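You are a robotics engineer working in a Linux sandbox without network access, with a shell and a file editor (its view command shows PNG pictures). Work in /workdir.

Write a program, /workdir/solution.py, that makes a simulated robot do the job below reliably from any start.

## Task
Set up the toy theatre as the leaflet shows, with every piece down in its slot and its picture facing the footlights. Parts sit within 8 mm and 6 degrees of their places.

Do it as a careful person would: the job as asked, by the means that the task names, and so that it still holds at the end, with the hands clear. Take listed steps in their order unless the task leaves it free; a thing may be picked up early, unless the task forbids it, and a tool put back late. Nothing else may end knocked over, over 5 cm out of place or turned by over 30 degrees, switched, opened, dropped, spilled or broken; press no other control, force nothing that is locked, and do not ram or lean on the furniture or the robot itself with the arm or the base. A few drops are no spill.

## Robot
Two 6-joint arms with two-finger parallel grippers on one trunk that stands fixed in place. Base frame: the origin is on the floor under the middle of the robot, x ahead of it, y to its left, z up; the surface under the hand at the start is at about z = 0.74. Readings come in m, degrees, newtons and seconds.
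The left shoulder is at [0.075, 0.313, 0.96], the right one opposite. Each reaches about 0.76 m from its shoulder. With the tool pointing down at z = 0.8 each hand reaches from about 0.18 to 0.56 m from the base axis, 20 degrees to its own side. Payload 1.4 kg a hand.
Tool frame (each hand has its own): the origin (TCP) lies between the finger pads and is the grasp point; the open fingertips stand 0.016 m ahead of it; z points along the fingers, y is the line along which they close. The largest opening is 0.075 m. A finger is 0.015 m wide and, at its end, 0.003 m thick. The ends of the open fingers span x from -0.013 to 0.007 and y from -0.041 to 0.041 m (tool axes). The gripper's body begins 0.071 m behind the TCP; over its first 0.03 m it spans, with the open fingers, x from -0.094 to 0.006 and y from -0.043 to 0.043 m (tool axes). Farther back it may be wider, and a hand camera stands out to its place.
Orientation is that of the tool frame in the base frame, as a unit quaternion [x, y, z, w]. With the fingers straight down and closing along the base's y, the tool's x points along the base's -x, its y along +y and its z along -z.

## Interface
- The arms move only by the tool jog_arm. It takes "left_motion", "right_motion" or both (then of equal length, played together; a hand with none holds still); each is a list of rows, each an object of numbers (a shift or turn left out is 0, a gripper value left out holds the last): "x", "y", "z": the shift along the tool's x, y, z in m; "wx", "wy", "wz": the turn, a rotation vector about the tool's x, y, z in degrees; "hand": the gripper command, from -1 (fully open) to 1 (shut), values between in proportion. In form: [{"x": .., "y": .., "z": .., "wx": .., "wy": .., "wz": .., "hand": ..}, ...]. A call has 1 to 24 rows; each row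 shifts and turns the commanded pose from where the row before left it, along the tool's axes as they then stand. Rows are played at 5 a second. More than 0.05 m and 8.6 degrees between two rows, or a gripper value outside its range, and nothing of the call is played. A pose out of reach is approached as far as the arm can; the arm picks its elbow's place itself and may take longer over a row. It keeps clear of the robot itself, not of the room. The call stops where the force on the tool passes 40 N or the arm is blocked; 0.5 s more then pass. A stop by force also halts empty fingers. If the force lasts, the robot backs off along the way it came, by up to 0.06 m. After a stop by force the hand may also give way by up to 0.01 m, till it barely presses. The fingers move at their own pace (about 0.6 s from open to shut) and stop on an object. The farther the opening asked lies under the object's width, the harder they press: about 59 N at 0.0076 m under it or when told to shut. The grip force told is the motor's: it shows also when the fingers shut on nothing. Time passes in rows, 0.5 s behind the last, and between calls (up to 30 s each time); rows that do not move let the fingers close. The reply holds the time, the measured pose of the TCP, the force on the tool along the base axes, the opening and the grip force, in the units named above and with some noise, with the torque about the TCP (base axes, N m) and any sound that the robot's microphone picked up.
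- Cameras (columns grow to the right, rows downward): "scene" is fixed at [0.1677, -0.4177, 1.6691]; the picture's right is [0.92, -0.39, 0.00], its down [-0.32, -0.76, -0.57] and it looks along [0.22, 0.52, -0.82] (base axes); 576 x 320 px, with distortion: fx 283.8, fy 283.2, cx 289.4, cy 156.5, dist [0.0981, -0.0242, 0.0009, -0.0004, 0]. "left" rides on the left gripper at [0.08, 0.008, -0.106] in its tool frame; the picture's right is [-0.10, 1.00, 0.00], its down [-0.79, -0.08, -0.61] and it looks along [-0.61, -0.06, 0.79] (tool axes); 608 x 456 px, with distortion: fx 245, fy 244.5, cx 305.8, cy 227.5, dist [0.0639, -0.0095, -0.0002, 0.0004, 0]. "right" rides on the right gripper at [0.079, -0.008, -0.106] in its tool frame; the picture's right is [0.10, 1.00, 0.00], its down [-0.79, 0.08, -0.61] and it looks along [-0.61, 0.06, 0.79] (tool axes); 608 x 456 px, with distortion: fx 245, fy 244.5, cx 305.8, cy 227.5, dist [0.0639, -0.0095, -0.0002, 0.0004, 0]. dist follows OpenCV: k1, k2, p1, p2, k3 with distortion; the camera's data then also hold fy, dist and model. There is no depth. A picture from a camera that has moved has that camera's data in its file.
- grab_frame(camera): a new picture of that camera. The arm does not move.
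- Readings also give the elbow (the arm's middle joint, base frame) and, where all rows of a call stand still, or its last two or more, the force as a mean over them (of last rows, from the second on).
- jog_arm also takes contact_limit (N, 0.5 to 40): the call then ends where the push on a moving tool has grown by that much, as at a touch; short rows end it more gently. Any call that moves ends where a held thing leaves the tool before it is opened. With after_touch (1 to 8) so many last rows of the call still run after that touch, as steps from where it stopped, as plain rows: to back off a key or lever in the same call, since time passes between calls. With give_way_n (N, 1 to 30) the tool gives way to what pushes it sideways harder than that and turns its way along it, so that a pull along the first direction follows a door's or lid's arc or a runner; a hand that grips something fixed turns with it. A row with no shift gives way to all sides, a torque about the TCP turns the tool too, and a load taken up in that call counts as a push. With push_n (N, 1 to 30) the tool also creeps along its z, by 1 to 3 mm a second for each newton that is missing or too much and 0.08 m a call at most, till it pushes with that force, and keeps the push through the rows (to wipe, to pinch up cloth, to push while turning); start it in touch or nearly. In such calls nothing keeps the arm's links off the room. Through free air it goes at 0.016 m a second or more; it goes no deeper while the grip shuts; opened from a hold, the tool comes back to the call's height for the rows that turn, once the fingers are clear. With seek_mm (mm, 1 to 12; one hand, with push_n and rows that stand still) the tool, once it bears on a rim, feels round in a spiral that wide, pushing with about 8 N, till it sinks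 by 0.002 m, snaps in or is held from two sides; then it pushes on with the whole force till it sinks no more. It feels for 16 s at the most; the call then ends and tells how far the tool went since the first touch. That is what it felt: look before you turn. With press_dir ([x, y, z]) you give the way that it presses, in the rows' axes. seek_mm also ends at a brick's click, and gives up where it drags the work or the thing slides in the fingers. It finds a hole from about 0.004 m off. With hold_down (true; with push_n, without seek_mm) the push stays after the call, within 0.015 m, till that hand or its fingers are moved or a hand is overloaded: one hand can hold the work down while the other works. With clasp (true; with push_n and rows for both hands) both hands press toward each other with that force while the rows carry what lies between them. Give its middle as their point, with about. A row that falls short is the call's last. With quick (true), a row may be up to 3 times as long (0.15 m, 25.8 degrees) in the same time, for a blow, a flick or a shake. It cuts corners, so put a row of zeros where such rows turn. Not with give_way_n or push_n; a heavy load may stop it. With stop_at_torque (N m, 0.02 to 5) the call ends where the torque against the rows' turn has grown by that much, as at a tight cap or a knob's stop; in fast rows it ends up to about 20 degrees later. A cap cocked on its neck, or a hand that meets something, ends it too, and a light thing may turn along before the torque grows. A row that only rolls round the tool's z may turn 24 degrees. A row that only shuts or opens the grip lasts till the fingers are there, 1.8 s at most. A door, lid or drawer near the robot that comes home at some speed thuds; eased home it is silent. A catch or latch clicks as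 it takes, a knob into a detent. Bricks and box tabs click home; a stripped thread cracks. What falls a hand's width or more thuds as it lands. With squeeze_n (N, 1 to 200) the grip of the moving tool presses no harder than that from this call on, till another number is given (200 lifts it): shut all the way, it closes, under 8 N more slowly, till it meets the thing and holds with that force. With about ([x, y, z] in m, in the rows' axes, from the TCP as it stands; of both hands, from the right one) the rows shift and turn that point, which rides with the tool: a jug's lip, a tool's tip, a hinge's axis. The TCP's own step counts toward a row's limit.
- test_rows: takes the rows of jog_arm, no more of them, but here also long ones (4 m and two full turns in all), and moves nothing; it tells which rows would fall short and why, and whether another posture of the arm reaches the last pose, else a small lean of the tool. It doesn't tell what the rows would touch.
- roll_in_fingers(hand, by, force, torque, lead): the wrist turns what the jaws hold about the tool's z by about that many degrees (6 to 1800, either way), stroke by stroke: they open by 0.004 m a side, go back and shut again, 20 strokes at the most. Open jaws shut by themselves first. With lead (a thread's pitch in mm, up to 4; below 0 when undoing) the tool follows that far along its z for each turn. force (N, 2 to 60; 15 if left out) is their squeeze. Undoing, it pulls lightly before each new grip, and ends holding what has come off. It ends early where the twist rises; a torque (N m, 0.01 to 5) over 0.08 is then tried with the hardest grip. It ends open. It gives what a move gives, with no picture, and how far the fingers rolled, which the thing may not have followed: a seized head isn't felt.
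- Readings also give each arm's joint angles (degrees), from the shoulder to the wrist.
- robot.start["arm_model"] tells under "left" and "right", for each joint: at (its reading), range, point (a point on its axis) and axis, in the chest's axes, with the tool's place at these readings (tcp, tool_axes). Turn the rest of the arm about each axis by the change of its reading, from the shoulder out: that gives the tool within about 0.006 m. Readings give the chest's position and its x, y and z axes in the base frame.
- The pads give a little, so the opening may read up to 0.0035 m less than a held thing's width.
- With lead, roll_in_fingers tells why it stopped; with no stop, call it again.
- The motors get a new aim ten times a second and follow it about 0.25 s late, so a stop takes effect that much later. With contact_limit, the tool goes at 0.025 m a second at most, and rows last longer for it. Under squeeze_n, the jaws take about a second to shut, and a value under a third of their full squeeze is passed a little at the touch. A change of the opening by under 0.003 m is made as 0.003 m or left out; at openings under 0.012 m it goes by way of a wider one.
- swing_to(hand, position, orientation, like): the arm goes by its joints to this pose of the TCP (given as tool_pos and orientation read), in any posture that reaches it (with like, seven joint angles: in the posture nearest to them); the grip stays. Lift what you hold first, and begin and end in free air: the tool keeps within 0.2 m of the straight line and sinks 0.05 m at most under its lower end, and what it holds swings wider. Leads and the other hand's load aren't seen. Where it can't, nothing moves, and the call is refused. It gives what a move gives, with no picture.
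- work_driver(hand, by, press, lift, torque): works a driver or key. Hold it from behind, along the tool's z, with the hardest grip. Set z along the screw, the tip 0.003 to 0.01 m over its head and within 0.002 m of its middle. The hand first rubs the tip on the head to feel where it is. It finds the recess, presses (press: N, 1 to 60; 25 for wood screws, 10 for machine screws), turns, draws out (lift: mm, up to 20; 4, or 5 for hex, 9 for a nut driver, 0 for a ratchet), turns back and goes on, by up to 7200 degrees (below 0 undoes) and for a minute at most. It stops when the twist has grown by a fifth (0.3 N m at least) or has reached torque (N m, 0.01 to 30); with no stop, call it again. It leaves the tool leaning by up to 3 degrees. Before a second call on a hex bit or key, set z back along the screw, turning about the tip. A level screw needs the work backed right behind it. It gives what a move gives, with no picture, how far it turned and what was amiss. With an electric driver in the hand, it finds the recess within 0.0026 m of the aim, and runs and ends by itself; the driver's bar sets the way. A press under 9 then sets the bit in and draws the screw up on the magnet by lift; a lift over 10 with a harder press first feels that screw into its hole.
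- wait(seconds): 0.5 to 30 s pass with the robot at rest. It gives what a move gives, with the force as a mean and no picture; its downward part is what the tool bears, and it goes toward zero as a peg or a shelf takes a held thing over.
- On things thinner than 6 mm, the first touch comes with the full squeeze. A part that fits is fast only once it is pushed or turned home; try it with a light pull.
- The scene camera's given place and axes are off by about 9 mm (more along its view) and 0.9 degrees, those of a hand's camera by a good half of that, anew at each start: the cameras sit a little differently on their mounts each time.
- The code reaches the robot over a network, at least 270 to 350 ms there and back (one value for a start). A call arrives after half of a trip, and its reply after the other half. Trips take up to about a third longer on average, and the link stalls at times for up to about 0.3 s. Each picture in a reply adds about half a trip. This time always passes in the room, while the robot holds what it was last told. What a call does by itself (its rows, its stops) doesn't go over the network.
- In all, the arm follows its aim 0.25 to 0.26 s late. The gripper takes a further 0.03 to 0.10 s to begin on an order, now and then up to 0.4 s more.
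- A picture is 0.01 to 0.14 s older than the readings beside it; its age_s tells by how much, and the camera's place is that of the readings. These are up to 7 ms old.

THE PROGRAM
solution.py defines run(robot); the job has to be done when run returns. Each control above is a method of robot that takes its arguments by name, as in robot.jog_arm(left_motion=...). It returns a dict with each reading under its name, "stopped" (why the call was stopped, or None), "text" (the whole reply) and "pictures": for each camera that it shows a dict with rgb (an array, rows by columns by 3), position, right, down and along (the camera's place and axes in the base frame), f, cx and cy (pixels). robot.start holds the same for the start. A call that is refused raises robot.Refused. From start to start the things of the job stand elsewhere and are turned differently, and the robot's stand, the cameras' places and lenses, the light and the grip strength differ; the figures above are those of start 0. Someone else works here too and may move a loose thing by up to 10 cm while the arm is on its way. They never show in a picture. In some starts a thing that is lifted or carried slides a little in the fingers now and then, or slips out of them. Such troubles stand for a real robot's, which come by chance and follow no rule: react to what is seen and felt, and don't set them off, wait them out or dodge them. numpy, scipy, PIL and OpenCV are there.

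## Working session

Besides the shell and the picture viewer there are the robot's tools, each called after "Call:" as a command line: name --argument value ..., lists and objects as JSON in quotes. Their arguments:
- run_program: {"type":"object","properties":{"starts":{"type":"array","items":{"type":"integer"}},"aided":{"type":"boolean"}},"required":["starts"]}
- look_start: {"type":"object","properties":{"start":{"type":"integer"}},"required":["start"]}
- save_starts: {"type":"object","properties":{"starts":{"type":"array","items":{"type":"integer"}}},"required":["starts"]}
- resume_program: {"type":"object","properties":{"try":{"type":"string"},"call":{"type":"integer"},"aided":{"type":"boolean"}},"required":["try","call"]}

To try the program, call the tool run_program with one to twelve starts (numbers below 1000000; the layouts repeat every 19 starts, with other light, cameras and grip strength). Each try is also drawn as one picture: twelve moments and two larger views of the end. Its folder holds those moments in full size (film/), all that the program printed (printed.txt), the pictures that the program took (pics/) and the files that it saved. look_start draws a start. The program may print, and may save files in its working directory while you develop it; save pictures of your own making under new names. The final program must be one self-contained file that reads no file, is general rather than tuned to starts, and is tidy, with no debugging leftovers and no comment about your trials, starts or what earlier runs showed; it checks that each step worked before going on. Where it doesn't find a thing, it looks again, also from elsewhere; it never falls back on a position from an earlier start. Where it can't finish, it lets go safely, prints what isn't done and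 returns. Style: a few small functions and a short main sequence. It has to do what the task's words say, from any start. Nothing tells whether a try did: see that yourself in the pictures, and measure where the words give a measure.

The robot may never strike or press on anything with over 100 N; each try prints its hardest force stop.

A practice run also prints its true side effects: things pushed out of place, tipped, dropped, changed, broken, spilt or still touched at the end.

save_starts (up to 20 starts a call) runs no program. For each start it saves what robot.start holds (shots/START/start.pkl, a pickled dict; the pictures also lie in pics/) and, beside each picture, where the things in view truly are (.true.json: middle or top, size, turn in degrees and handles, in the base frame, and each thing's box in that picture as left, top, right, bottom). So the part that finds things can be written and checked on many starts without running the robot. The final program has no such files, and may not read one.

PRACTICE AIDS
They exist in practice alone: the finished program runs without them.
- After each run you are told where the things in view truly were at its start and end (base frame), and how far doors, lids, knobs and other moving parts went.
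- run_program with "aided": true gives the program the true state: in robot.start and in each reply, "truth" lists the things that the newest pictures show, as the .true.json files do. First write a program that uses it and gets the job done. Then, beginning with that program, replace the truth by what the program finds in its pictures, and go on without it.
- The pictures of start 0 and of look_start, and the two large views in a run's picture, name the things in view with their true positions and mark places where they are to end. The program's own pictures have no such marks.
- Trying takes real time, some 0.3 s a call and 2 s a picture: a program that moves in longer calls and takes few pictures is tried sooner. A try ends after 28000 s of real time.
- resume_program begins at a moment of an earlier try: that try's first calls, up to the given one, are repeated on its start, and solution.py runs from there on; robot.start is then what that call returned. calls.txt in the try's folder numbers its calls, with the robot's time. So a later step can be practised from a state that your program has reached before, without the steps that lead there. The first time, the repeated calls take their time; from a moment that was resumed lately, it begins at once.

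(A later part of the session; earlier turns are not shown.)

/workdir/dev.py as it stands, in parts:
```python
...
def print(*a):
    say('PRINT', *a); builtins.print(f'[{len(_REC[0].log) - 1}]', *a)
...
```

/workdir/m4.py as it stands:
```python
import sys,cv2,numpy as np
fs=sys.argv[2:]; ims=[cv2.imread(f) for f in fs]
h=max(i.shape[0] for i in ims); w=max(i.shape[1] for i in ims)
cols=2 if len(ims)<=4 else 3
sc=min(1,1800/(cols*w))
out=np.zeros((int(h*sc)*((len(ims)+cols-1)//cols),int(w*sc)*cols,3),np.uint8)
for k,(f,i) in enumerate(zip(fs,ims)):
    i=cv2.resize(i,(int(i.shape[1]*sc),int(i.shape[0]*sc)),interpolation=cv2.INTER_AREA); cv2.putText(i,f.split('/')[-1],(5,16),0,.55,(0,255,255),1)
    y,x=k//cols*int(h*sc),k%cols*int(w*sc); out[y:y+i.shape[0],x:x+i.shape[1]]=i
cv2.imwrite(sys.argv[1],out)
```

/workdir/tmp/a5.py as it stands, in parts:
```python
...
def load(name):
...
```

View /workdir/tmp/m.jpg

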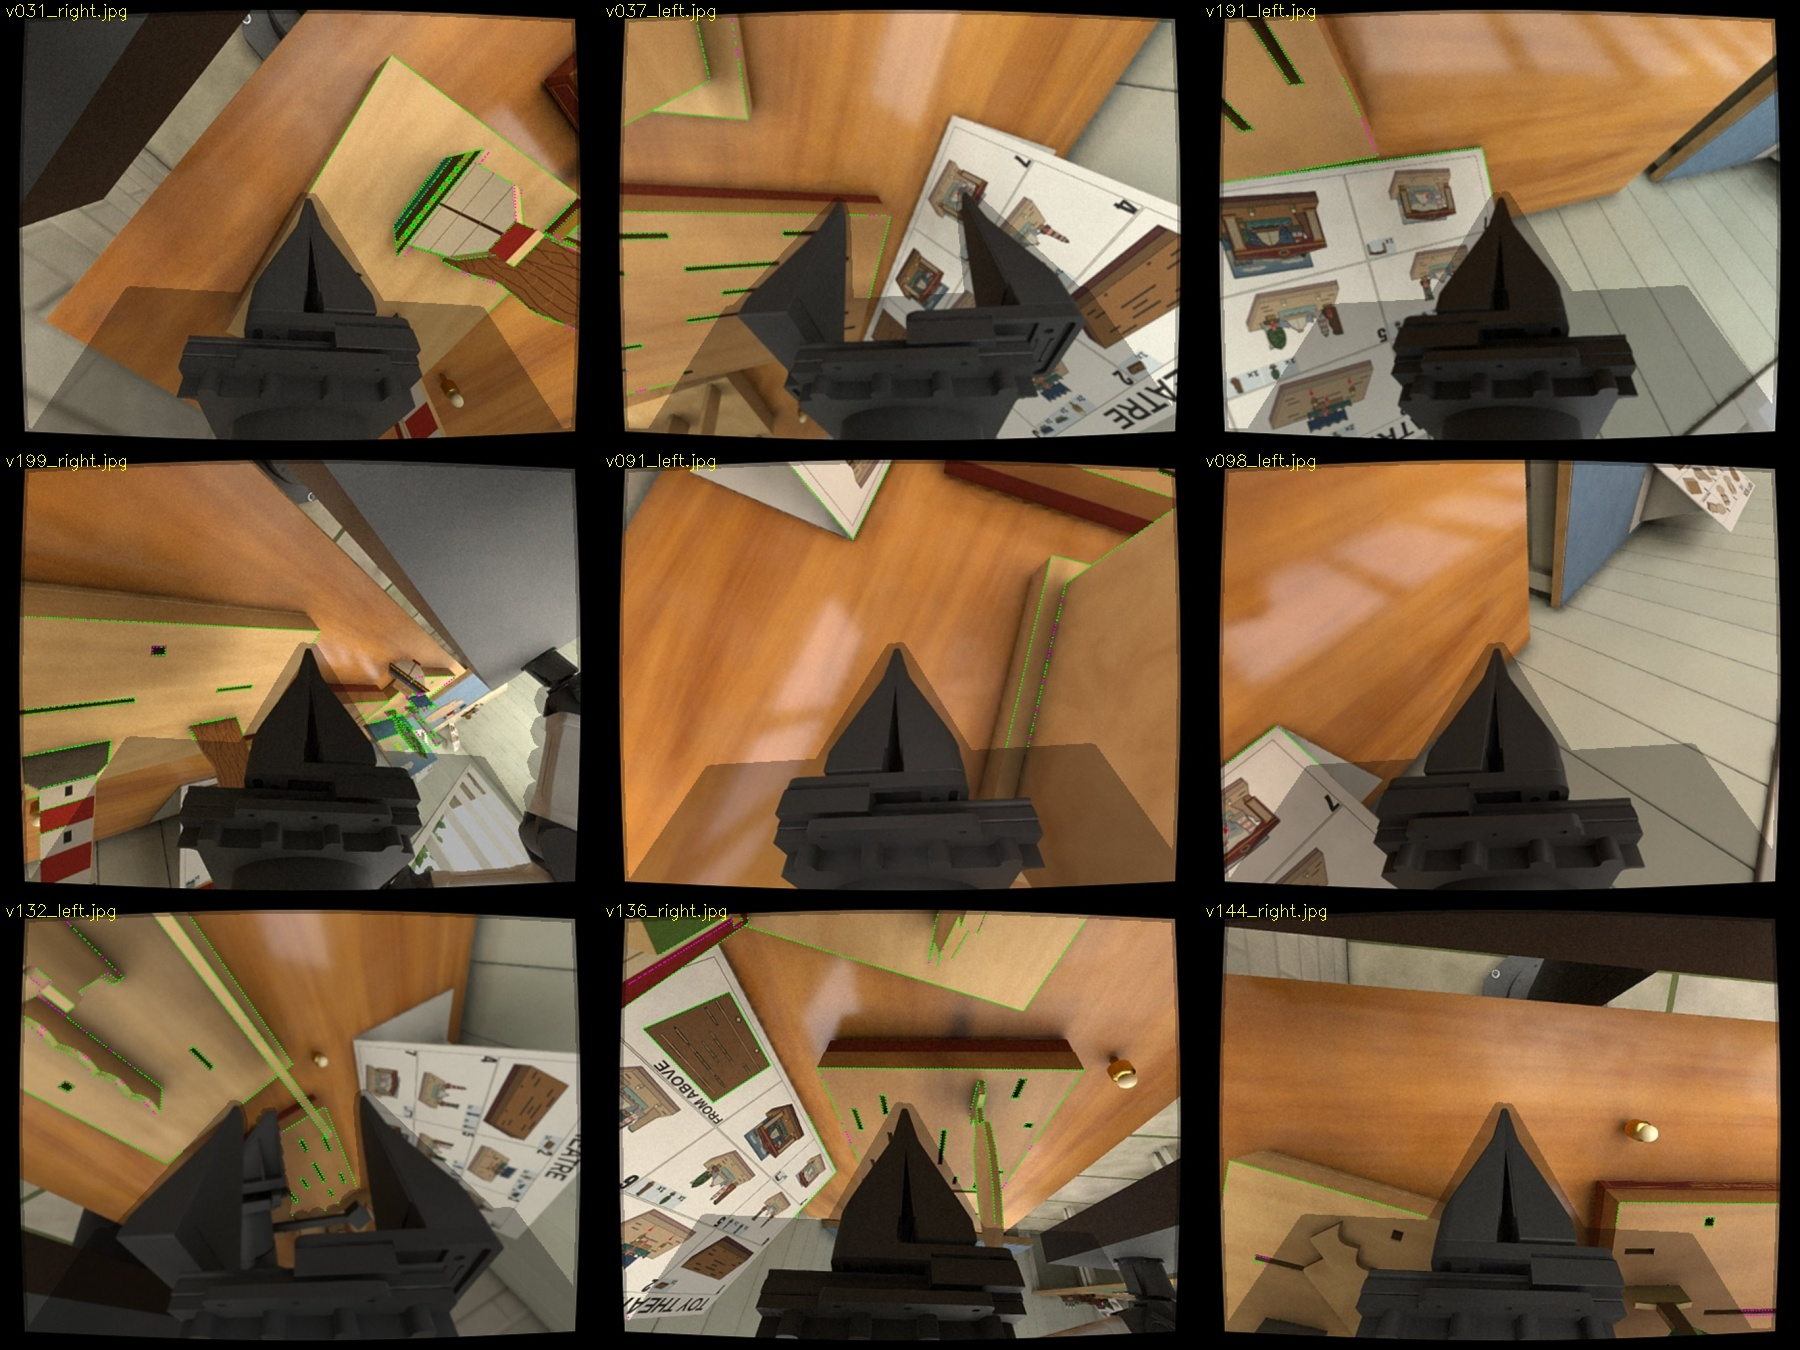

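Call:
run_program --starts '[47,48,49,50,51,52,53,54]'

```text
start 47: the program ran to its end; ended at 901 s after 374 calls; force stops 0; side effects: none; picture: runs/023_start47/film.png
truly, at the start (base frame, m): theatre stage middle [0.444, 0.063, 0.764], turned -88.0 degrees; blue wave cutout middle [0.375, 0.396, 0.786], turned -79.0 degrees; ship cutout middle [0.448, -0.209, 0.81], turned -106.0 degrees; teal wave cutout middle [0.413, -0.333, 0.775], turned -106.0 degrees; lighthouse cutout middle [0.47, -0.35, 0.829], turned -106.0 degrees; castle cutout middle [0.423, 0.467, 0.826], turned -79.0 degrees; tree cutout middle [0.445, 0.349, 0.834], turned -79.0 degrees; cliff cutout middle [0.503, -0.235, 0.832], turned -106.0 degrees; sky backdrop middle [0.493, 0.419, 0.841], turned -79.0 degrees; theatre arch middle [0.544, -0.309, 0.858], turned -106.0 degrees; brass footlight middle [0.58, 0.268, 0.76], turned -91.0 degrees; brass footlight middle [0.275, -0.056, 0.76], turned 0.0 degrees; scenery holder middle [0.405, 0.402, 0.756], turned -79.0 degrees; scenery holder middle [0.458, -0.284, 0.756], turned -106.0 degrees
truly, at the end (base frame, m): theatre stage middle [0.444, 0.063, 0.764], turned -88.0 degrees; blue wave cutout middle [0.504, 0.065, 0.802], turned -88.0 degrees; ship cutout middle [0.47, 0.059, 0.826], turned -88.0 degrees; teal wave cutout middle [0.435, 0.064, 0.791], turned -88.0 degrees; lighthouse cutout middle [0.501, 0.152, 0.845], turned -88.0 degrees; castle cutout middle [0.506, -0.024, 0.842], turned -88.0 degrees; tree cutout middle [0.41, -0.038, 0.85], turned -88.0 degrees; cliff cutout middle [0.405, 0.162, 0.848], turned -88.0 degrees; sky backdrop middle [0.539, 0.067, 0.857], turned -88.0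 degrees; theatre arch middle [0.372, 0.062, 0.874], turned -88.0 degrees; brass footlight middle [0.342, 0.121, 0.794], turned 50.0 degrees; brass footlight middle [0.345, 0.0, 0.794], turned 13.0 degrees; scenery holder middle [0.405, 0.402, 0.756], turned -79.0 degrees
[374] The theatre is set up.
calls 375 robot 901 real 895 cpu 147

start 48: the program ran to its end; ended at 1192 s after 500 calls; force stops 0; side effects: none; picture: runs/023_start48/film.png
truly, at the start (base frame, m): theatre stage middle [0.394, 0.112, 0.764], turned 1.0 degrees; blue wave cutout middle [0.446, 0.403, 0.786], turned -87.0 degrees; ship cutout middle [0.395, -0.099, 0.81], turned -91.0 degrees; teal wave cutout middle [0.392, -0.228, 0.775], turned -91.0 degrees; lighthouse cutout middle [0.452, -0.229, 0.829], turned -91.0 degrees; castle cutout middle [0.502, 0.466, 0.826], turned -87.0 degrees; tree cutout middle [0.51, 0.347, 0.834], turned -87.0 degrees; cliff cutout middle [0.455, -0.109, 0.832], turned -91.0 degrees; sky backdrop middle [0.566, 0.41, 0.841], turned -87.0 degrees; theatre arch middle [0.513, -0.17, 0.858], turned -91.0 degrees; brass footlight middle [0.328, 0.467, 0.76], turned -24.0 degrees; brass footlight middle [0.602, -0.17, 0.76], turned -38.0 degrees; scenery holder middle [0.423, -0.168, 0.756], turned -91.0 degrees; scenery holder middle [0.476, 0.405, 0.756], turned -87.0 degrees
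truly, at the end (base frame, m): theatre stage middle [0.394, 0.112, 0.764], turned 1.0 degrees; blue wave cutout middle [0.392, 0.171, 0.802], turned 1.0 degrees; ship cutout middle [0.399, 0.138, 0.826], turned 1.0 degrees; teal wave cutout middle [0.394, 0.104, 0.791], turned 1.0 degrees; lighthouse cutout middle [0.305, 0.17, 0.845], turned 1.0 degrees; castle cutout middle [0.48, 0.173, 0.842], turned 1.0 degrees; tree cutout middle [0.494, 0.077, 0.85], turned 1.0 degrees; cliff cutout middle [0.294, 0.074, 0.848], turned 1.0 degrees; sky backdrop middle [0.392, 0.208, 0.857], turned 1.0 degrees; theatre arch middle [0.394, 0.036, 0.874], turned 1.0 degrees; brass footlight middle [0.455, 0.013, 0.794], turned 46.0 degrees; scenery holder middle [0.447, 0.423, 0.756], turned -99.0 degrees
[268] castle: the castle does not go into its slot
[308] castle: no free way for the left arm
[460] sky: the right arm was stopped: out of reach
[500] The theatre is set up.
calls 501 robot 1192 real 1305 cpu 219

start 49: the program ran to its end; ended at 743 s after 304 calls; force stops 0; side effects: none; picture: runs/023_start49/film.png
truly, at the start (base frame, m): theatre stage middle [0.464, -0.001, 0.764], turned 6.0 degrees; blue wave cutout middle [0.301, 0.298, 0.786], turned -80.0 degrees; ship cutout middle [0.332, -0.266, 0.81], turned -74.0 degrees; teal wave cutout middle [0.368, -0.39, 0.775], turned -74.0 degrees; lighthouse cutout middle [0.425, -0.374, 0.829], turned -74.0 degrees; castle cutout middle [0.35, 0.368, 0.826], turned -80.0 degrees; tree cutout middle [0.371, 0.25, 0.834], turned -80.0 degrees; cliff cutout middle [0.392, -0.258, 0.832], turned -74.0 degrees; sky backdrop middle [0.419, 0.319, 0.841], turned -80.0 degrees; theatre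 arch middle [0.466, -0.299, 0.858], turned -74.0 degrees; brass footlight middle [0.282, 0.519, 0.749], turned 24.0 degrees; brass footlight middle [0.572, -0.375, 0.76], turned 68.0 degrees; scenery holder middle [0.38, -0.324, 0.756], turned -74.0 degrees; scenery holder middle [0.331, 0.304, 0.756], turned -80.0 degrees
truly, at the end (base frame, m): theatre stage middle [0.464, -0.001, 0.764], turned 6.0 degrees; blue wave cutout middle [0.457, 0.058, 0.802], turned 6.0 degrees; ship cutout middle [0.468, 0.025, 0.826], turned 6.0 degrees; teal wave cutout middle [0.466, -0.009, 0.791], turned 6.0 degrees; lighthouse cutout middle [0.37, 0.05, 0.845], turned 5.0 degrees; castle cutout middle [0.545, 0.067, 0.842], turned 5.0 degrees; tree cutout middle [0.568, -0.027, 0.85], turned 6.0 degrees; cliff cutout middle [0.368, -0.047, 0.848], turned 6.0 degrees; sky backdrop middle [0.455, 0.094, 0.857], turned 6.0 degrees; theatre arch middle [0.472, -0.073, 0.874], turned 6.0 degrees; brass footlight middle [0.533, -0.095, 0.794], turned 123.0 degrees; brass footlight middle [0.414, -0.106, 0.794], turned 53.0 degrees; scenery holder middle [0.331, 0.304, 0.756], turned -80.0 degrees; scenery holder middle [0.38, -0.324, 0.756], turned -74.0 degrees
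[304] The theatre is set up.
calls 305 robot 743 real 757 cpu 123

start 50: the program ran to its end; ended at 834 s after 352 calls; force stops 0; side effects: none; picture: runs/023_start50/film.png
truly, at the start (base frame, m): theatre stage middle [0.464, 0.103, 0.764], turned -90.0 degrees; blue wave cutout middle [0.339, 0.437, 0.786], turned -100.0 degrees; ship cutout middle [0.525, -0.175, 0.81], turned -112.0 degrees; teal wave cutout middle [0.477, -0.295, 0.775], turned -112.0 degrees; lighthouse cutout middle [0.532, -0.317, 0.829], turned -112.0 degrees; castle cutout middle [0.409, 0.486, 0.826], turned -100.0 degrees; tree cutout middle [0.388, 0.368, 0.834], turned -100.0 degrees; cliff cutout middle [0.578, -0.206, 0.832], turned -112.0 degrees; sky backdrop middle [0.458, 0.417, 0.841], turned -100.0 degrees; theatre arch middle [0.611, -0.284, 0.858], turned -112.0 degrees; brass footlight middle [0.301, 0.169, 0.76], turned -113.0 degrees; brass footlight middle [0.312, -0.073, 0.76], turned -128.0 degrees; scenery holder middle [0.527, -0.25, 0.756], turned -112.0 degrees; scenery holder middle [0.369, 0.432, 0.756], turned -100.0 degrees
truly, at the end (base frame, m): theatre stage middle [0.464, 0.103, 0.764], turned -90.0 degrees; blue wave cutout middle [0.524, 0.103, 0.802], turned -90.0 degrees; ship cutout middle [0.49, 0.097, 0.826], turned -90.0 degrees; teal wave cutout middle [0.457, 0.103, 0.791], turned -90.0 degrees; lighthouse cutout middle [0.524, 0.191, 0.845], turned -90.0 degrees; castle cutout middle [0.524, 0.015, 0.842], turned -90.0 degrees; tree cutout middle [0.428, 0.003, 0.85], turned -90.0 degrees; cliff cutout middle [0.428, 0.202, 0.848], turned -90.0 degrees; sky backdrop middle [0.56, 0.104, 0.857], turned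 -90.0 degrees; theatre arch middle [0.392, 0.103, 0.874], turned -90.0 degrees; brass footlight middle [0.364, 0.043, 0.794], turned 16.0 degrees; brass footlight middle [0.364, 0.163, 0.794], turned 61.0 degrees; scenery holder middle [0.369, 0.432, 0.756], turned -100.0 degrees
[352] The theatre is set up.
calls 353 robot 834 real 831 cpu 130

start 51: the program ran to its end; ended at 1041 s after 408 calls; force stops 0; side effects: none; picture: runs/023_start51/film.png
truly, at the start (base frame, m): theatre stage middle [0.347, -0.036, 0.764], turned -89.0 degrees; blue wave cutout middle [0.285, 0.284, 0.786], turned -97.0 degrees; ship cutout middle [0.349, -0.308, 0.81], turned -79.0 degrees; teal wave cutout middle [0.373, -0.434, 0.775], turned -79.0 degrees; lighthouse cutout middle [0.432, -0.423, 0.829], turned -79.0 degrees; castle cutout middle [0.352, 0.336, 0.826], turned -97.0 degrees; tree cutout middle [0.337, 0.217, 0.834], turned -97.0 degrees; cliff cutout middle [0.409, -0.305, 0.832], turned -79.0 degrees; sky backdrop middle [0.404, 0.269, 0.841], turned -97.0 degrees; theatre arch middle [0.48, -0.353, 0.858], turned -79.0 degrees; brass footlight middle [0.203, 0.364, 0.76], turned 157.0 degrees; brass footlight middle [0.217, -0.355, 0.76], turned 63.0 degrees; scenery holder middle [0.315, 0.28, 0.756], turned -97.0 degrees; scenery holder middle [0.391, -0.37, 0.756], turned -79.0 degrees; leaflet middle [0.651, -0.099, 0.873], turned -92.0 degrees
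truly, at the end (base frame, m): theatre stage middle [0.347, -0.036, 0.764], turned -89.0 degrees; blue wave cutout middle [0.407, -0.034, 0.802], turned -89.0 degrees; ship cutout middle [0.372, -0.041, 0.826], turned -89.0 degrees; teal wave cutout middle [0.338, -0.036, 0.791], turned -89.0 degrees; lighthouse cutout middle [0.405, 0.054, 0.845], turned -89.0 degrees; castle cutout middle [0.408, -0.123, 0.842], turned -89.0 degrees; tree cutout middle [0.313, -0.137, 0.85], turned -89.0 degrees; cliff cutout middle [0.308, 0.064, 0.848], turned -89.0 degrees; sky backdrop middle [0.442, -0.034, 0.857], turned -89.0 degrees; theatre arch middle [0.274, -0.037, 0.874], turned -89.0 degrees; brass footlight middle [0.245, 0.021, 0.794], turned -171.0 degrees; brass footlight middle [0.247, -0.099, 0.794], turned 165.0 degrees; scenery holder middle [0.391, -0.37, 0.756], turned -79.0 degrees; scenery holder middle [0.315, 0.28, 0.756], turned -97.0 degrees
[294] cliff: the left arm was stopped: out of reach
[300] cliff: the left arm was stopped: out of reach
[330] cliff: the left arm was stopped: out of reach
[408] The theatre is set up.
calls 409 robot 1040 real 1097 cpu 189

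start 52: the program ran to its end; ended at 985 s after 407 calls; force stops 0; side effects: none; picture: runs/023_start52/film.png
truly, at the start (base frame, m): theatre stage middle [0.41, 0.065, 0.764], turned 176.0 degrees; blue wave cutout middle [0.479, 0.396, 0.786], turned -100.0 degrees; ship cutout middle [0.405, -0.215, 0.81], turned -82.0 degrees; teal wave cutout middle [0.423, -0.343, 0.775], turned -82.0 degrees; lighthouse cutout middle [0.483, -0.334, 0.829], turned -82.0 degrees; castle cutout middle [0.548, 0.445, 0.826], turned -100.0 degrees; tree cutout middle [0.528, 0.327, 0.834], turned -100.0 degrees; cliff cutout middle [0.466, -0.216, 0.832], turned -82.0 degrees; sky backdrop middle [0.597, 0.376, 0.841], turned -100.0 degrees; theatre arch middle [0.534, -0.266, 0.858], turned -82.0 degrees; brass footlight middle [0.32, 0.291, 0.76], turned -70.0 degrees; brass footlight middle [0.65, -0.228, 0.76], turned 12.0 degrees; scenery holder middle [0.445, -0.279, 0.756], turned -82.0 degrees; scenery holder middle [0.508, 0.391, 0.756], turned -100.0 degrees
truly, at the end (base frame, m): theatre stage middle [0.41, 0.065, 0.764], turned 176.0 degrees; blue wave cutout middle [0.405, 0.006, 0.802], turned 175.0 degrees; ship cutout middle [0.402, 0.04, 0.826], turned 175.0 degrees; teal wave cutout middle [0.41, 0.074, 0.791], turned 176.0 degrees; lighthouse cutout middle [0.493, -0.001, 0.845], turned 175.0 degrees; castle cutout middle [0.318, 0.012, 0.842], turned 175.0 degrees; tree cutout middle [0.313, 0.109, 0.85], turned 175.0 degrees; cliff cutout middle [0.513, 0.094, 0.848], turned 175.0 degrees; sky backdrop middle [0.402, -0.03, 0.857], turned 175.0 degrees; theatre arch middle [0.417, 0.14, 0.874], turned 176.0 degrees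; brass footlight middle [0.358, 0.17, 0.794], turned -11.0 degrees; brass footlight middle [0.478, 0.161, 0.794], turned 107.0 degrees; scenery holder middle [0.475, 0.414, 0.756], turned -99.0 degrees
[407] The theatre is set up.
calls 408 robot 985 real 1052 cpu 207

start 53: the program ran to its end; ended at 1048 s after 407 calls; force stops 0; side effects: none; picture: runs/023_start53/film.png
truly, at the start (base frame, m): theatre stage middle [0.409, 0.156, 0.764], turned -93.0 degrees; blue wave cutout middle [0.36, 0.489, 0.786], turned -78.0 degrees; ship cutout middle [0.356, -0.113, 0.81], turned -103.0 degrees; teal wave cutout middle [0.327, -0.239, 0.775], turned -103.0 degrees; lighthouse cutout middle [0.385, -0.252, 0.829], turned -103.0 degrees; castle cutout middle [0.406, 0.56, 0.826], turned -78.0 degrees; tree cutout middle [0.431, 0.443, 0.834], turned -78.0 degrees; cliff cutout middle [0.413, -0.135, 0.832], turned -103.0 degrees; sky backdrop middle [0.478, 0.514, 0.841], turned -78.0 degrees; theatre arch middle [0.457, -0.207, 0.858], turned -103.0 degrees; brass footlight middle [0.236, 0.507, 0.749], turned 108.0 degrees; brass footlight middle [0.585, 0.043, 0.76], turned 34.0 degrees; scenery holder middle [0.37, -0.187, 0.756], turned -103.0 degrees; scenery holder middle [0.39, 0.495, 0.756], turned -78.0 degrees
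truly, at the end (base frame, m): theatre stage middle [0.409, 0.156, 0.764], turned -93.0 degrees; blue wave cutout middle [0.469, 0.152, 0.802], turned -93.0 degrees; ship cutout middle [0.435, 0.149, 0.826], turned -93.0 degrees; teal wave cutout middle [0.401, 0.157, 0.791], turned -93.0 degrees; lighthouse cutout middle [0.474, 0.24, 0.845], turned -93.0 degrees; castle cutout middle [0.465, 0.065, 0.842], turned -93.0 degrees; tree cutout middle [0.368, 0.057, 0.85], turned -93.0 degrees; cliff cutout middle [0.378, 0.258, 0.848], turned -93.0 degrees; sky backdrop middle [0.505, 0.151, 0.857], turned -93.0 degrees; theatre arch middle [0.34, 0.158, 0.874], turned -93.0 degrees; brass footlight middle [0.312, 0.221, 0.794], turned -30.0 degrees; brass footlight middle [0.306, 0.101, 0.794], turned 101.0 degrees; scenery holder middle [0.37, -0.187, 0.756], turned -103.0 degrees; scenery holder middle [0.39, 0.495, 0.756], turned -78.0 degrees
[30] first footlight: the left arm was stopped: stopped in row 6 (left hand): the held thing left the tool; the commanded pose is now the measured one
[407] The theatre is set up.
calls 408 robot 1048 real 1121 cpu 226

start 54: the program ran to its end; ended at 809 s after 346 calls; force stops 0; side effects: none; picture: runs/023_start54/film.png
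truly, at the start (base frame, m): theatre stage middle [0.437, 0.059, 0.764], turned -87.0 degrees; blue wave cutout middle [0.357, 0.379, 0.786], turned -75.0 degrees; ship cutout middle [0.309, -0.236, 0.81], turned -81.0 degrees; teal wave cutout middle [0.33, -0.364, 0.775], turned -81.0 degrees; lighthouse cutout middle [0.39, -0.354, 0.829], turned -81.0 degrees; castle cutout middle [0.399, 0.452, 0.826], turned -75.0 degrees; tree cutout middle [0.431, 0.337, 0.834], turned -75.0 degrees; cliff cutout middle [0.37, -0.235, 0.832], turned -81.0 degrees; sky backdrop middle [0.473, 0.41, 0.841], turned -75.0 degrees; theatre arch middle [0.439, -0.285, 0.858], turned -81.0 degrees; brass footlight middle [0.336, 0.526, 0.76], turned -162.0 degrees; brass footlight middle [0.52, -0.224, 0.76], turned -34.0 degrees; scenery holder middle [0.386, 0.387, 0.756], turned -75.0 degrees; scenery holder middle [0.35, -0.299, 0.756], turned -81.0 degrees
truly, at the end (base frame, m): theatre stage middle [0.437, 0.059, 0.764], turned -87.0 degrees; blue wave cutout middle [0.497, 0.062, 0.802], turned -88.0 degrees; ship cutout middle [0.463, 0.055, 0.826], turned -88.0 degrees; teal wave cutout middle [0.429, 0.058, 0.791], turned -88.0 degrees; lighthouse cutout middle [0.492, 0.149, 0.845], turned -87.0 degrees; castle cutout middle [0.501, -0.026, 0.842], turned -88.0 degrees; tree cutout middle [0.406, -0.042, 0.85], turned -87.0 degrees; cliff cutout middle [0.396, 0.157, 0.848], turned -87.0 degrees; sky backdrop middle [0.533, 0.064, 0.857], turned -87.0 degrees; theatre arch middle [0.365, 0.055, 0.874], turned -87.0 degrees; brass footlight middle [0.339, -0.006, 0.794], turned 0.0 degrees; scenery holder middle [0.35, -0.299, 0.756], turned -81.0 degrees;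 scenery holder middle [0.386, 0.387, 0.756], turned -75.0 degrees
[346] The theatre is set up.
calls 347 robot 808 real 834 cpu 136
```

```bash
cd /workdir && python3 m4.py tmp/m.jpg $(ls runs/023_start48/v* | tail -2) $(ls runs/023_start54/v* | tail -2); awk -F'[][ ]' '$2>=195 && $2<=330' runs/023_start48/dev.txt | grep -v "  line\|off_pl" | cut -c1-175 | awk 'NR<26 || NR>52' | head -70
```

```text
[196 474s] look right right h:0.87 castle:0.60 stage:0.88 left ho:0.89 leaflet:1.00 
[198 479s]   got [ 2.   0.   1.   0.  -0.1  0. ] gap 0.0041
[198 479s] HOLD right castle [-12. 110.   0.]
[200 484s] INSERT  right castle stage [88. 60.  0.]
[205 502s] look right left ho:0.82 leaflet:0.81  grip[-0.  0.  0.  0.  0.  0.] seat[25.  69.4 -2.1  2.2 -1.4  5. ]
[207 508s] look left stage:0.95 right h:0.88 leaflet:0.90 castle:0.94  grip[-3.5  0.1  0.1 -0.2 -0.1 -0.1] seat[23.3 66.1 -1.6  2.3 -1.8  4.9]
[209 511s] look right left ho:0.93 stage:0.82 ship:0.65 leaflet:0.73  grip[-3.3  0.1  0.  -0.2 -0.1 -0.1] seat[-2.1 24.1 -4.3  0.9  0.5 -0.4]
[211 513s] look left stage:0.89 right h:0.88 leaflet:0.90 castle:0.82  grip[-2.7  0.1  0.3 -0.2  0.  -0.1] seat[-1.  27.7 -0.9  0.4  0.5 -0.2]
[213 517s] look left stage:0.91 right h:0.91 leaflet:0.89 castle:0.84  grip[-3.1  0.1  0.1 -0.3 -0.  -0.2] seat[ 1.5 22.5 -6.2  1.3  0.1  0.7]
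[215 519s] look right left ho:0.92 stage:0.73 ship:0.55 leaflet:0.57  grip[-2.7  0.1 -0.1 -0.3  0.1 -0.1] seat[ 0.9 31.1 -8.9  1.5  0.2  0.5]
[217 522s] look left stage:0.91 right h:0.88 leaflet:0.90 castle:0.82  grip[-3.7  0.1  0.6 -0.3 -0.2 -0.2] seat[-2.8 22.8  2.5 -0.5  0.6 -0.5]
[219 525s] look left stage:0.89 blue wa:0.64 right h:0.90 leaflet:0.89 castle:0.84  grip[-3.1  0.1  0.4 -0.4 -0.1 -0.2] seat[ 2.6 22.6 -6.8  1.4 -0.   0.7]
[221 528s] look right left ho:0.91 stage:0.76 ship:0.58 leaflet:0.56  grip[-2.6  0.1  0.3 -0.4 -0.  -0.2] seat[ 2.4 31.7 -7.5  1.5  0.1  0.6]
[223 530s] look left stage:0.90 right h:0.92 leaflet:0.90 castle:0.94  grip[-3.   0.1  0.1 -0.5 -0.2 -0.3] seat[-2.2 28.9  0.1  0.1  0.1 -0.3]
[225 534s] look left stage:0.90 right h:0.92 leaflet:0.89 castle:0.88  grip[-2.7  0.1 -0.3 -0.5 -0.1 -0.3] seat[ 3.  22.7 -5.9  0.9 -0.   0.8]
[227 536s] look right left ho:0.90 stage:0.70 blue wa:0.58 ship:0.56 leaflet:0.62  grip[-2.3  0.1 -0.4 -0.6 -0.1 -0.3] seat[ 3.4 33.9 -6.7  1.1  0.   0.8]
[229 539s] look left stage:0.92 right h:0.92 leaflet:0.90 castle:0.83  grip[-3.6  0.2  0.5 -0.6 -0.2 -0.3] seat[-1.7 26.2 -2.5  0.3  0.4 -0.4]
[231 542s] look left stage:0.91 right h:0.91 leaflet:0.89 castle:0.88  grip[-3.5  0.2  0.7 -0.6 -0.4 -0.3] seat[ 4.7 22.8 -7.4  1.3  0.3  0.9]
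[233 546s] look right left ho:0.92 stage:0.77 ship:0.58 leaflet:0.57  grip[-3.   0.1  0.6 -0.6 -0.3 -0.3] seat[ 2.4 30.3 -7.9  1.1  0.5  0.5]
[235 548s] look left stage:0.93 right h:0.92 leaflet:0.91 castle:0.85  grip[-3.5  0.2  0.5 -0.6 -0.3 -0.4] seat[-0.7 29.4 -0.   0.5  0.2  0.1]
[237 552s] look left stage:0.91 right h:0.93 leaflet:0.89 castle:0.84  grip[-2.9  0.1  0.1 -0.7 -0.3 -0.4] seat[ 3.6 22.7 -4.8  1.2 -0.1  0.9]
[239 554s] look right left ho:0.88 stage:0.67 ship:0.54 leaflet:0.62  grip[-2.4  0.1  0.  -0.7 -0.2 -0.4] seat[ 3.3 36.8 -6.3  1.3  0.1  0.8]
[241 557s] look left stage:0.93 right h:0.93 leaflet:0.91 castle:0.90  grip[-1.9  0.2 -0.5 -0.7 -0.1 -0.4] seat[-0.3 30.7 -3.3  0.5 -0.2  0.2]
[243 561s] look left stage:0.91 right h:0.92 leaflet:0.90 castle:0.88  grip[-2.1  0.2  0.  -0.8 -0.3 -0.4] seat[ 2.3 22.7 -5.4  0.6  0.2  0.7]
[245 563s] look right left ho:0.88 stage:0.70 ship:0.59 leaflet:0.60  grip[-2.1  0.2 -0.  -0.8 -0.3 -0.4] seat[ 4.  38.9 -9.2  1.2  0.2  1. ]
[297 661s]   first_grip  castle -> (2.87 right 476) cpu 0.1
[297 661s]   grip [-12. 112.   0.] z [ 0.87 -0.5   0.  ] y [-0. -0. -1.]
[297 661s] GRASP  right castle 476 [0. 0. 0.]
[300 666s] look right right h:0.84 stage:0.89 blue wa:0.65 left ho:0.85 leaflet:0.61 
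[302 670s] look right right h:0.85 castle:0.64 stage:0.88 blue wa:0.56 left ho:0.84 leaflet:0.98 
[304 675s]   got [-0.1  0.   1.4  0.  -0.   0. ] gap 0.0041
[304 675s] HOLD right castle [-11. 111.   0.]
[305 678s] INSERT  right castle stage [88. 60.  0.]
[308 689s] look right left ho:0.80 leaflet:0.64  grip[-0.  0.  0.  0.  0.  0.] seat[ 20.2  59.8 -11.2   4.6  -1.5   3.3]
[308 689s] PRINT castle: no free way for the left arm
[312 719s] INSERT  right castle stage [88. 60.  0.]
[314 720s] look right left ho:0.86 leaflet:0.60  grip[-0.  0.  0.  0.  0.  0.] seat[21.7 49.4 12.4  0.1 -2.   2.5]
[316 726s] look left stage:0.94 right h:0.88 leaflet:0.85 castle:0.94  grip[-1.2  0.  -0.1 -0.1 -0.2 -0. ] seat[20.9 48.2 13.1  0.1 -2.2  2.3]
[318 729s] look right left ho:0.90 stage:0.88 leaflet:0.72  grip[-0.8  0.  -0.5 -0.2 -0.1 -0. ] seat[ 0.3 22.7 -0.6 -0.1 -0.1  0.1]
[320 731s] look left stage:0.92 right h:0.89 leaflet:0.91 castle:0.78  grip[-1.7  0.  -0.7 -0.2 -0.3 -0.1] seat[-2.1 23.2  2.7 -0.3 -0.1 -0.7]
[322 734s] look left stage:0.90 right h:0.86 leaflet:0.92 castle:0.91  grip[-1.6  0.  -1.  -0.3 -0.2 -0.1] seat[ 0.   9.3 -0.  -0.  -0.2  0.4]
[325 742s] CHECK_SLOT  castle stage [88. 60.  0.]
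[326 742s] look left stage:0.90 teal wa:0.63 right h:0.84 leaflet:0.92 
[326 742s] TAKE  lighthouse
[326 742s]   first_grip  lighthouse -> (4.12 right 204) cpu 0.1
[326 742s]   grip [ 0. 88.  0.] z [ 0.17 -0.98  0.  ] y [0. 0. 1.]
[326 742s] GRASP  right lighthouse 204 [0. 0. 0.]
[330 752s] look right right h:0.94 stage:1.00 leaflet:0.90 
```

View /workdir/tmp/m.jpg

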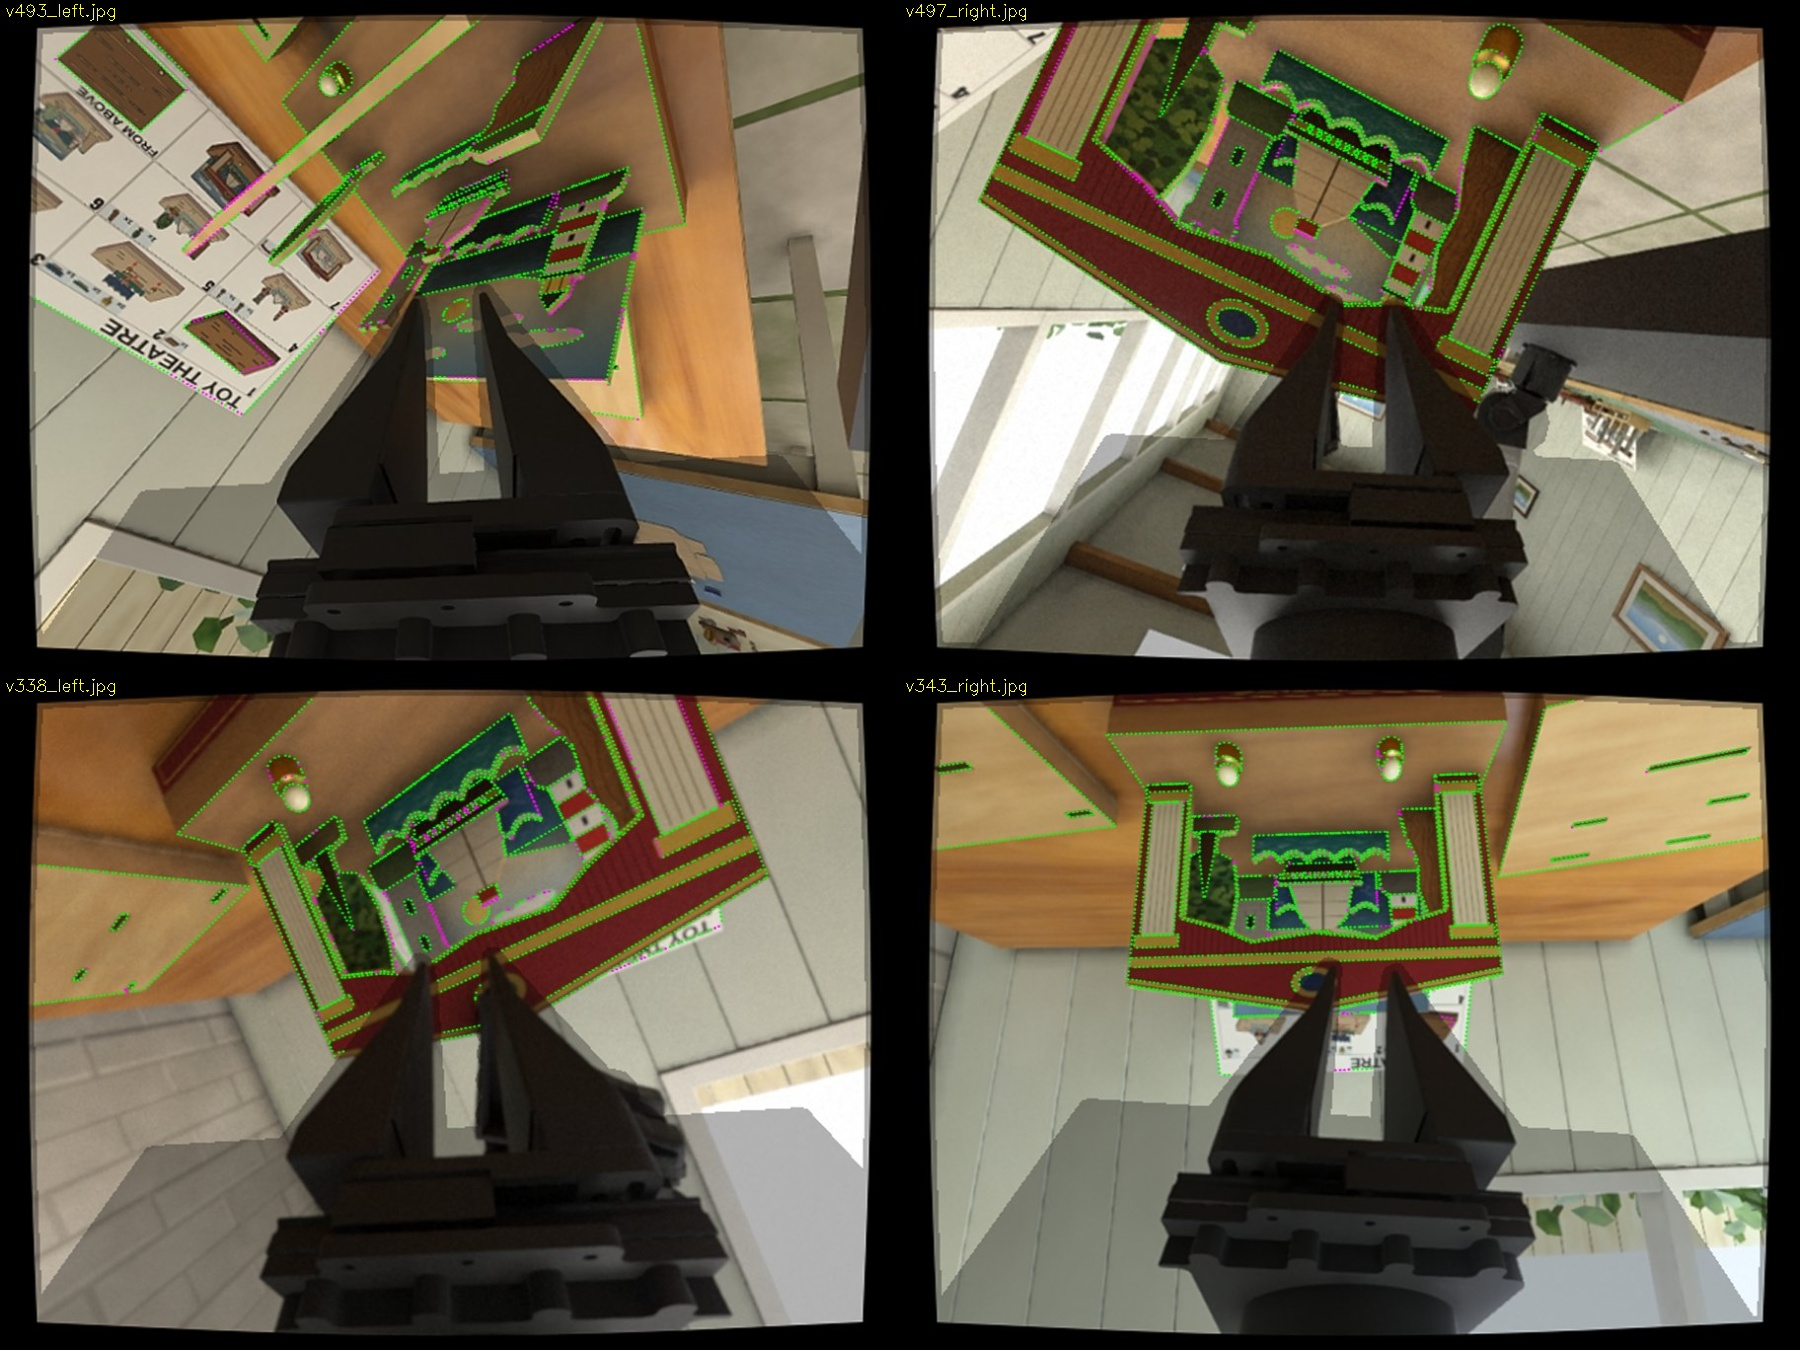

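```bash
cd /workdir && awk -F'[][ ]' '$2>=208 && $2<=226' runs/023_start48/dev.txt | grep "  line\|off_pl" | cut -c1-150; python3 - <<'E'
import pickle,numpy as np
np.set_printoptions(precision=1,suppress=True,linewidth=170)
s,m=pickle.load(open('/workdir/runs/023_start48/snaps.pkl','rb'))
for x in m:
    if 208<=x['n']<=219: 
        D=np.degrees; print(x['n'],x['free'],len(x['postures']),'goal',D(x['postures'][-1]),'q-goal',D(x['q']-x['postures'][-1]),'way',D(x['postures'][-1]-x['q0']),'aim-goal',D(x['aim']-x['postures'][-1]))
E
cat tmp/taps.py | head -30
```

```text
[210 513s]   line right miss [-0.7 -0.  -0.3] [-0.6  0.4  0.1] F [-2.4, -5.4, -0.1]
[212 517s]   line right miss [ 0.1  4.3 11.9] [-0.9 -0.8  1.2] F [1.9, 3.5, 4.3]
[213 517s]   off_place castle [89. 66. 23.] [88. 60.  0.] -> ([1.7 6.8] 0.0227) cpu 0.0
[213 517s]   off_place castle [89. 66. 23.] [88. 60.  0.] -> ([1.7 6.8] 0.0227) cpu 0.0
[214 519s]   line right miss [ 0.1  0.7 -2.9] [-0.4  0.2  0.1] F [-0.7, -2.4, -1.8]
[216 522s]   line right miss [-0.6 -1.7 -2.4] [-0.   0.1 -0.5] F [-2.8, -6.2, -2.1]
[218 525s]   line right miss [-0.   4.4  9.4] [-0.8 -0.5  1.1] F [2.0, 3.7, 2.9]
[219 525s]   off_place castle [91. 67. 23.] [88. 60.  0.] -> ([2.9 7.3] 0.0227) cpu 0.0
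[219 525s]   off_place castle [91. 67. 23.] [88. 60.  0.] -> ([2.9 7.3] 0.0227) cpu 0.0
[220 528s]   line right miss [ 0.   0.1 -2.2] [-0.1  0.   0.2] F [-1.0, -1.3, -1.7]
[222 530s]   line right miss [-0.7 -0.1  2.8] [-0.3  0.1 -0.1] F [0.7, 0.9, 0.5]
[224 534s]   line right miss [ 1.2  4.6 10.4] [-0.6 -0.7  0.7] F [2.9, 5.8, 3.3]
[225 534s]   off_place castle [91. 66. 23.] [88. 60.  0.] -> ([3.3 6.3] 0.0229) cpu 0.0
[225 534s]   off_place castle [91. 66. 23.] [88. 60.  0.] -> ([3.3 6.3] 0.0229) cpu 0.0
[226 536s]   line right miss [ 0.2  0.1 -0.2] [-0.1 -0.1  0.2] F [-2.2, -4.0, -1.9]
208 True 3 goal [ 58.8  57.9  44.6  32.4 -45.5  39.5] q-goal [-0.1 -0.9  1.5 -1.1  0.9  0.2] way [0.5 2.  1.6 2.2 3.  1.7] aim-goal [ 0.1  0.4 -0.6  0.4  1.2  0.4]
210 True 2 goal [ 58.8  57.9  44.2  32.8 -45.5  39.4] q-goal [-0.1 -0.7  1.3 -0.8  0.8 -0.2] way [ 0.   0.5 -1.4  1.3 -1.  -0.3] aim-goal [-0.1  0.5 -1.4  0.6  0.3 -0.4]
212 False 7 goal [ 58.8  58.   47.5  29.6 -45.3  39.4] q-goal [ 0.2 -0.8 -0.4 -0.4  0.1  0. ] way [ 0.1  0.9  1.9 -2.4 -0.7  0.2] aim-goal [ 0.2  0.6 -1.   0.1  0.2  0.4]
214 True 4 goal [ 58.9  57.2  44.2  32.  -45.3  39.4] q-goal [-0.1 -0.2  1.1 -1.1  0.5 -0.1] way [-0.   0.  -2.9  2.8  0.  -0. ] aim-goal [-0.1  0.1 -1.6  0.7  0.6 -0. ]
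216 True 3 goal [ 58.6  57.2  45.5  31.9 -45.   38.9] q-goal [-0.  -0.5  1.4 -0.8  0.1 -0.5] way [-0.2 -0.1  0.5  0.8 -0.3 -0.4] aim-goal [-0.4 -0.7 -1.1  0.8  0.1 -0.4]
218 False 5 goal [ 58.6  57.6  48.   28.8 -45.4  39. ] q-goal [ 0.2 -0.3 -1.   0.1  0.2  0.3] way [ 0.   0.9  1.1 -2.2 -0.6  0.6] aim-goal [ 0.   0.7 -1.5  0.4  0.1  0.5]
import sys,glob,re
for d in sorted(glob.glob('runs/0*_start*')):
    if int(d[5:8])<int(sys.argv[1]): continue
    try: L=open(d+'/dev.txt').read().splitlines()
    except: continue
    out=[];cur=None
    for l in L:
        m=re.match(r'\[(\d+) \d+s\] +(\S+) +(.*)',l)
        if not m: continue
        n,k,rest=int(m[1]),m[2],m[3]
        if k=='HOLD': gap=g
        if k=='got': g=float(rest.split()[-1])
        if k=='INSERT': cur=[rest.split()[1][:4],n,0,'']
        if cur and k=='look':
            cur[2]+=1; mm=re.search(r'grip\[(.*?)\]',l)
            if mm: v=list(map(float,mm[1].split())); cur[3]=f'{v[0]:.0f},{v[2]:.0f},{v[4]:.0f}'
        if cur and k in('CHECK_SLOT','PRINT'):
            if cur[0] in('firs','seco'): out.append(f'{cur[0][0]}{gap*1000:.0f}:{cur[2]}({cur[3]})')
            elif cur[2]>7: out.append(f'{cur[0]}:{cur[2]}')
            cur=None
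    print(d[5:],*out)
```

```bash
cd /workdir && awk -F'[][ ]' '$2>=280 && $2<=345' runs/023_start51/dev.txt | grep -v "  line\|off_pl\|look " | cut -c1-200 | head -40;  awk -F'[][ ]' '$2>=450 && $2<=465' runs/023_start48/dev.txt | grep -v "  line\|off_pl\|look " | cut -c1-200; grep -h "!! " runs/02[023]*/dev.txt | grep -o "(row [0-9]*: .*" | sed 's/row [0-9]*: //' | cut -c1-100
```

```text
[287 707s]   got [0.8 0.  1.5 0.  0.1 0. ] gap 0.0042
[287 707s] HOLD right cliff [  1. 122.   0.]
[288 710s] INSERT  right cliff stage [-100.  -36.    0.]
[294 744s] !! left hand out of reach, approached as far as the arm can: row 23 (row 23: the arm would meet the other arm; short by 0.008 m and 2.0 degrees)
[294 744s] PRINT cliff: the left arm was stopped: out of reach
[295 745s] INSERT  right cliff stage [-100.  -36.    0.]
[300 765s] !! left hand out of reach, approached as far as the arm can: row 19 (row 19: the arm would meet the other arm; short by 0.014 m and 3.0 degrees)
[300 765s] PRINT cliff: the left arm was stopped: out of reach
[301 766s] INSERT  right cliff right holder [-71. -30.   0.]
[315 813s] CHECK_SLOT  cliff right holder [-71. -30.   0.]
[316 813s] TAKE  cliff
[316 813s]   first_grip  cliff -> (1.54 right 247) cpu 0.2
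[316 813s]   grip [ 0. 92.  0.] z [-0.17 -0.98  0.  ] y [0. 0. 1.]
[316 813s] GRASP  right cliff 247 [0. 0. 0.]
[325 836s]   got [-0.3  0.   0.6  0.  -0.   0. ] gap 0.0042
[325 836s] HOLD right cliff [-0. 91.  0.]
[326 839s] INSERT  right cliff stage [-100.  -36.    0.]
[330 861s] !! left hand out of reach, approached as far as the arm can: row 24 (row 24: the arm would meet the other arm; short by 0.007 m and 1.0 degrees)
[330 861s] PRINT cliff: the left arm was stopped: out of reach
[331 862s] INSERT  right cliff stage [-100.  -36.    0.]
[344 886s] CHECK_SLOT  cliff stage [-100.  -36.    0.]
[345 886s] TAKE  sky
[345 886s]   first_grip  sky -> (2.18 left 356) cpu 0.1
[345 886s]   grip [  0. 148.   0.] z [ 0.5  -0.87  0.  ] y [-0. -0. -1.]
[345 886s] GRASP  left sky 356 [0. 0. 0.]
[460 1086s] !! right hand out of reach, approached as far as the arm can: row 5 (row 5: the arm would meet the other arm; short by 0.004 m and 0.0 degrees)
[460 1086s] PRINT sky: the right arm was stopped: out of reach
[460 1086s] CHECK_SLOT  sky stage [ 0. 96.  0.]
[464 1096s] TAKE  arch
[464 1096s]   first_grip  arch -> (3.16 left 556) cpu 0.1
[464 1096s]   grip [-40. 176.   0.] z [ 0.98 -0.17  0.  ] y [-0. -0. -1.]
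[464 1096s] GRASP  left arch 556 [0. 0. 0.]
(the arm would meet the other arm; short by 0.005 m and 1.0 degrees)
(the arm would meet the other arm; short by 0.011 m and 8.0 degrees)
(the arm would meet the other arm; short by 0.009 m and 2.0 degrees)
(the arm would meet the other arm; short by 0.004 m and 0.0 degrees)
(the arm would meet the other arm; short by 0.008 m and 2.0 degrees)
(the arm would meet the other arm; short by 0.014 m and 3.0 degrees)
(the arm would meet the other arm; short by 0.007 m and 1.0 degrees)
```

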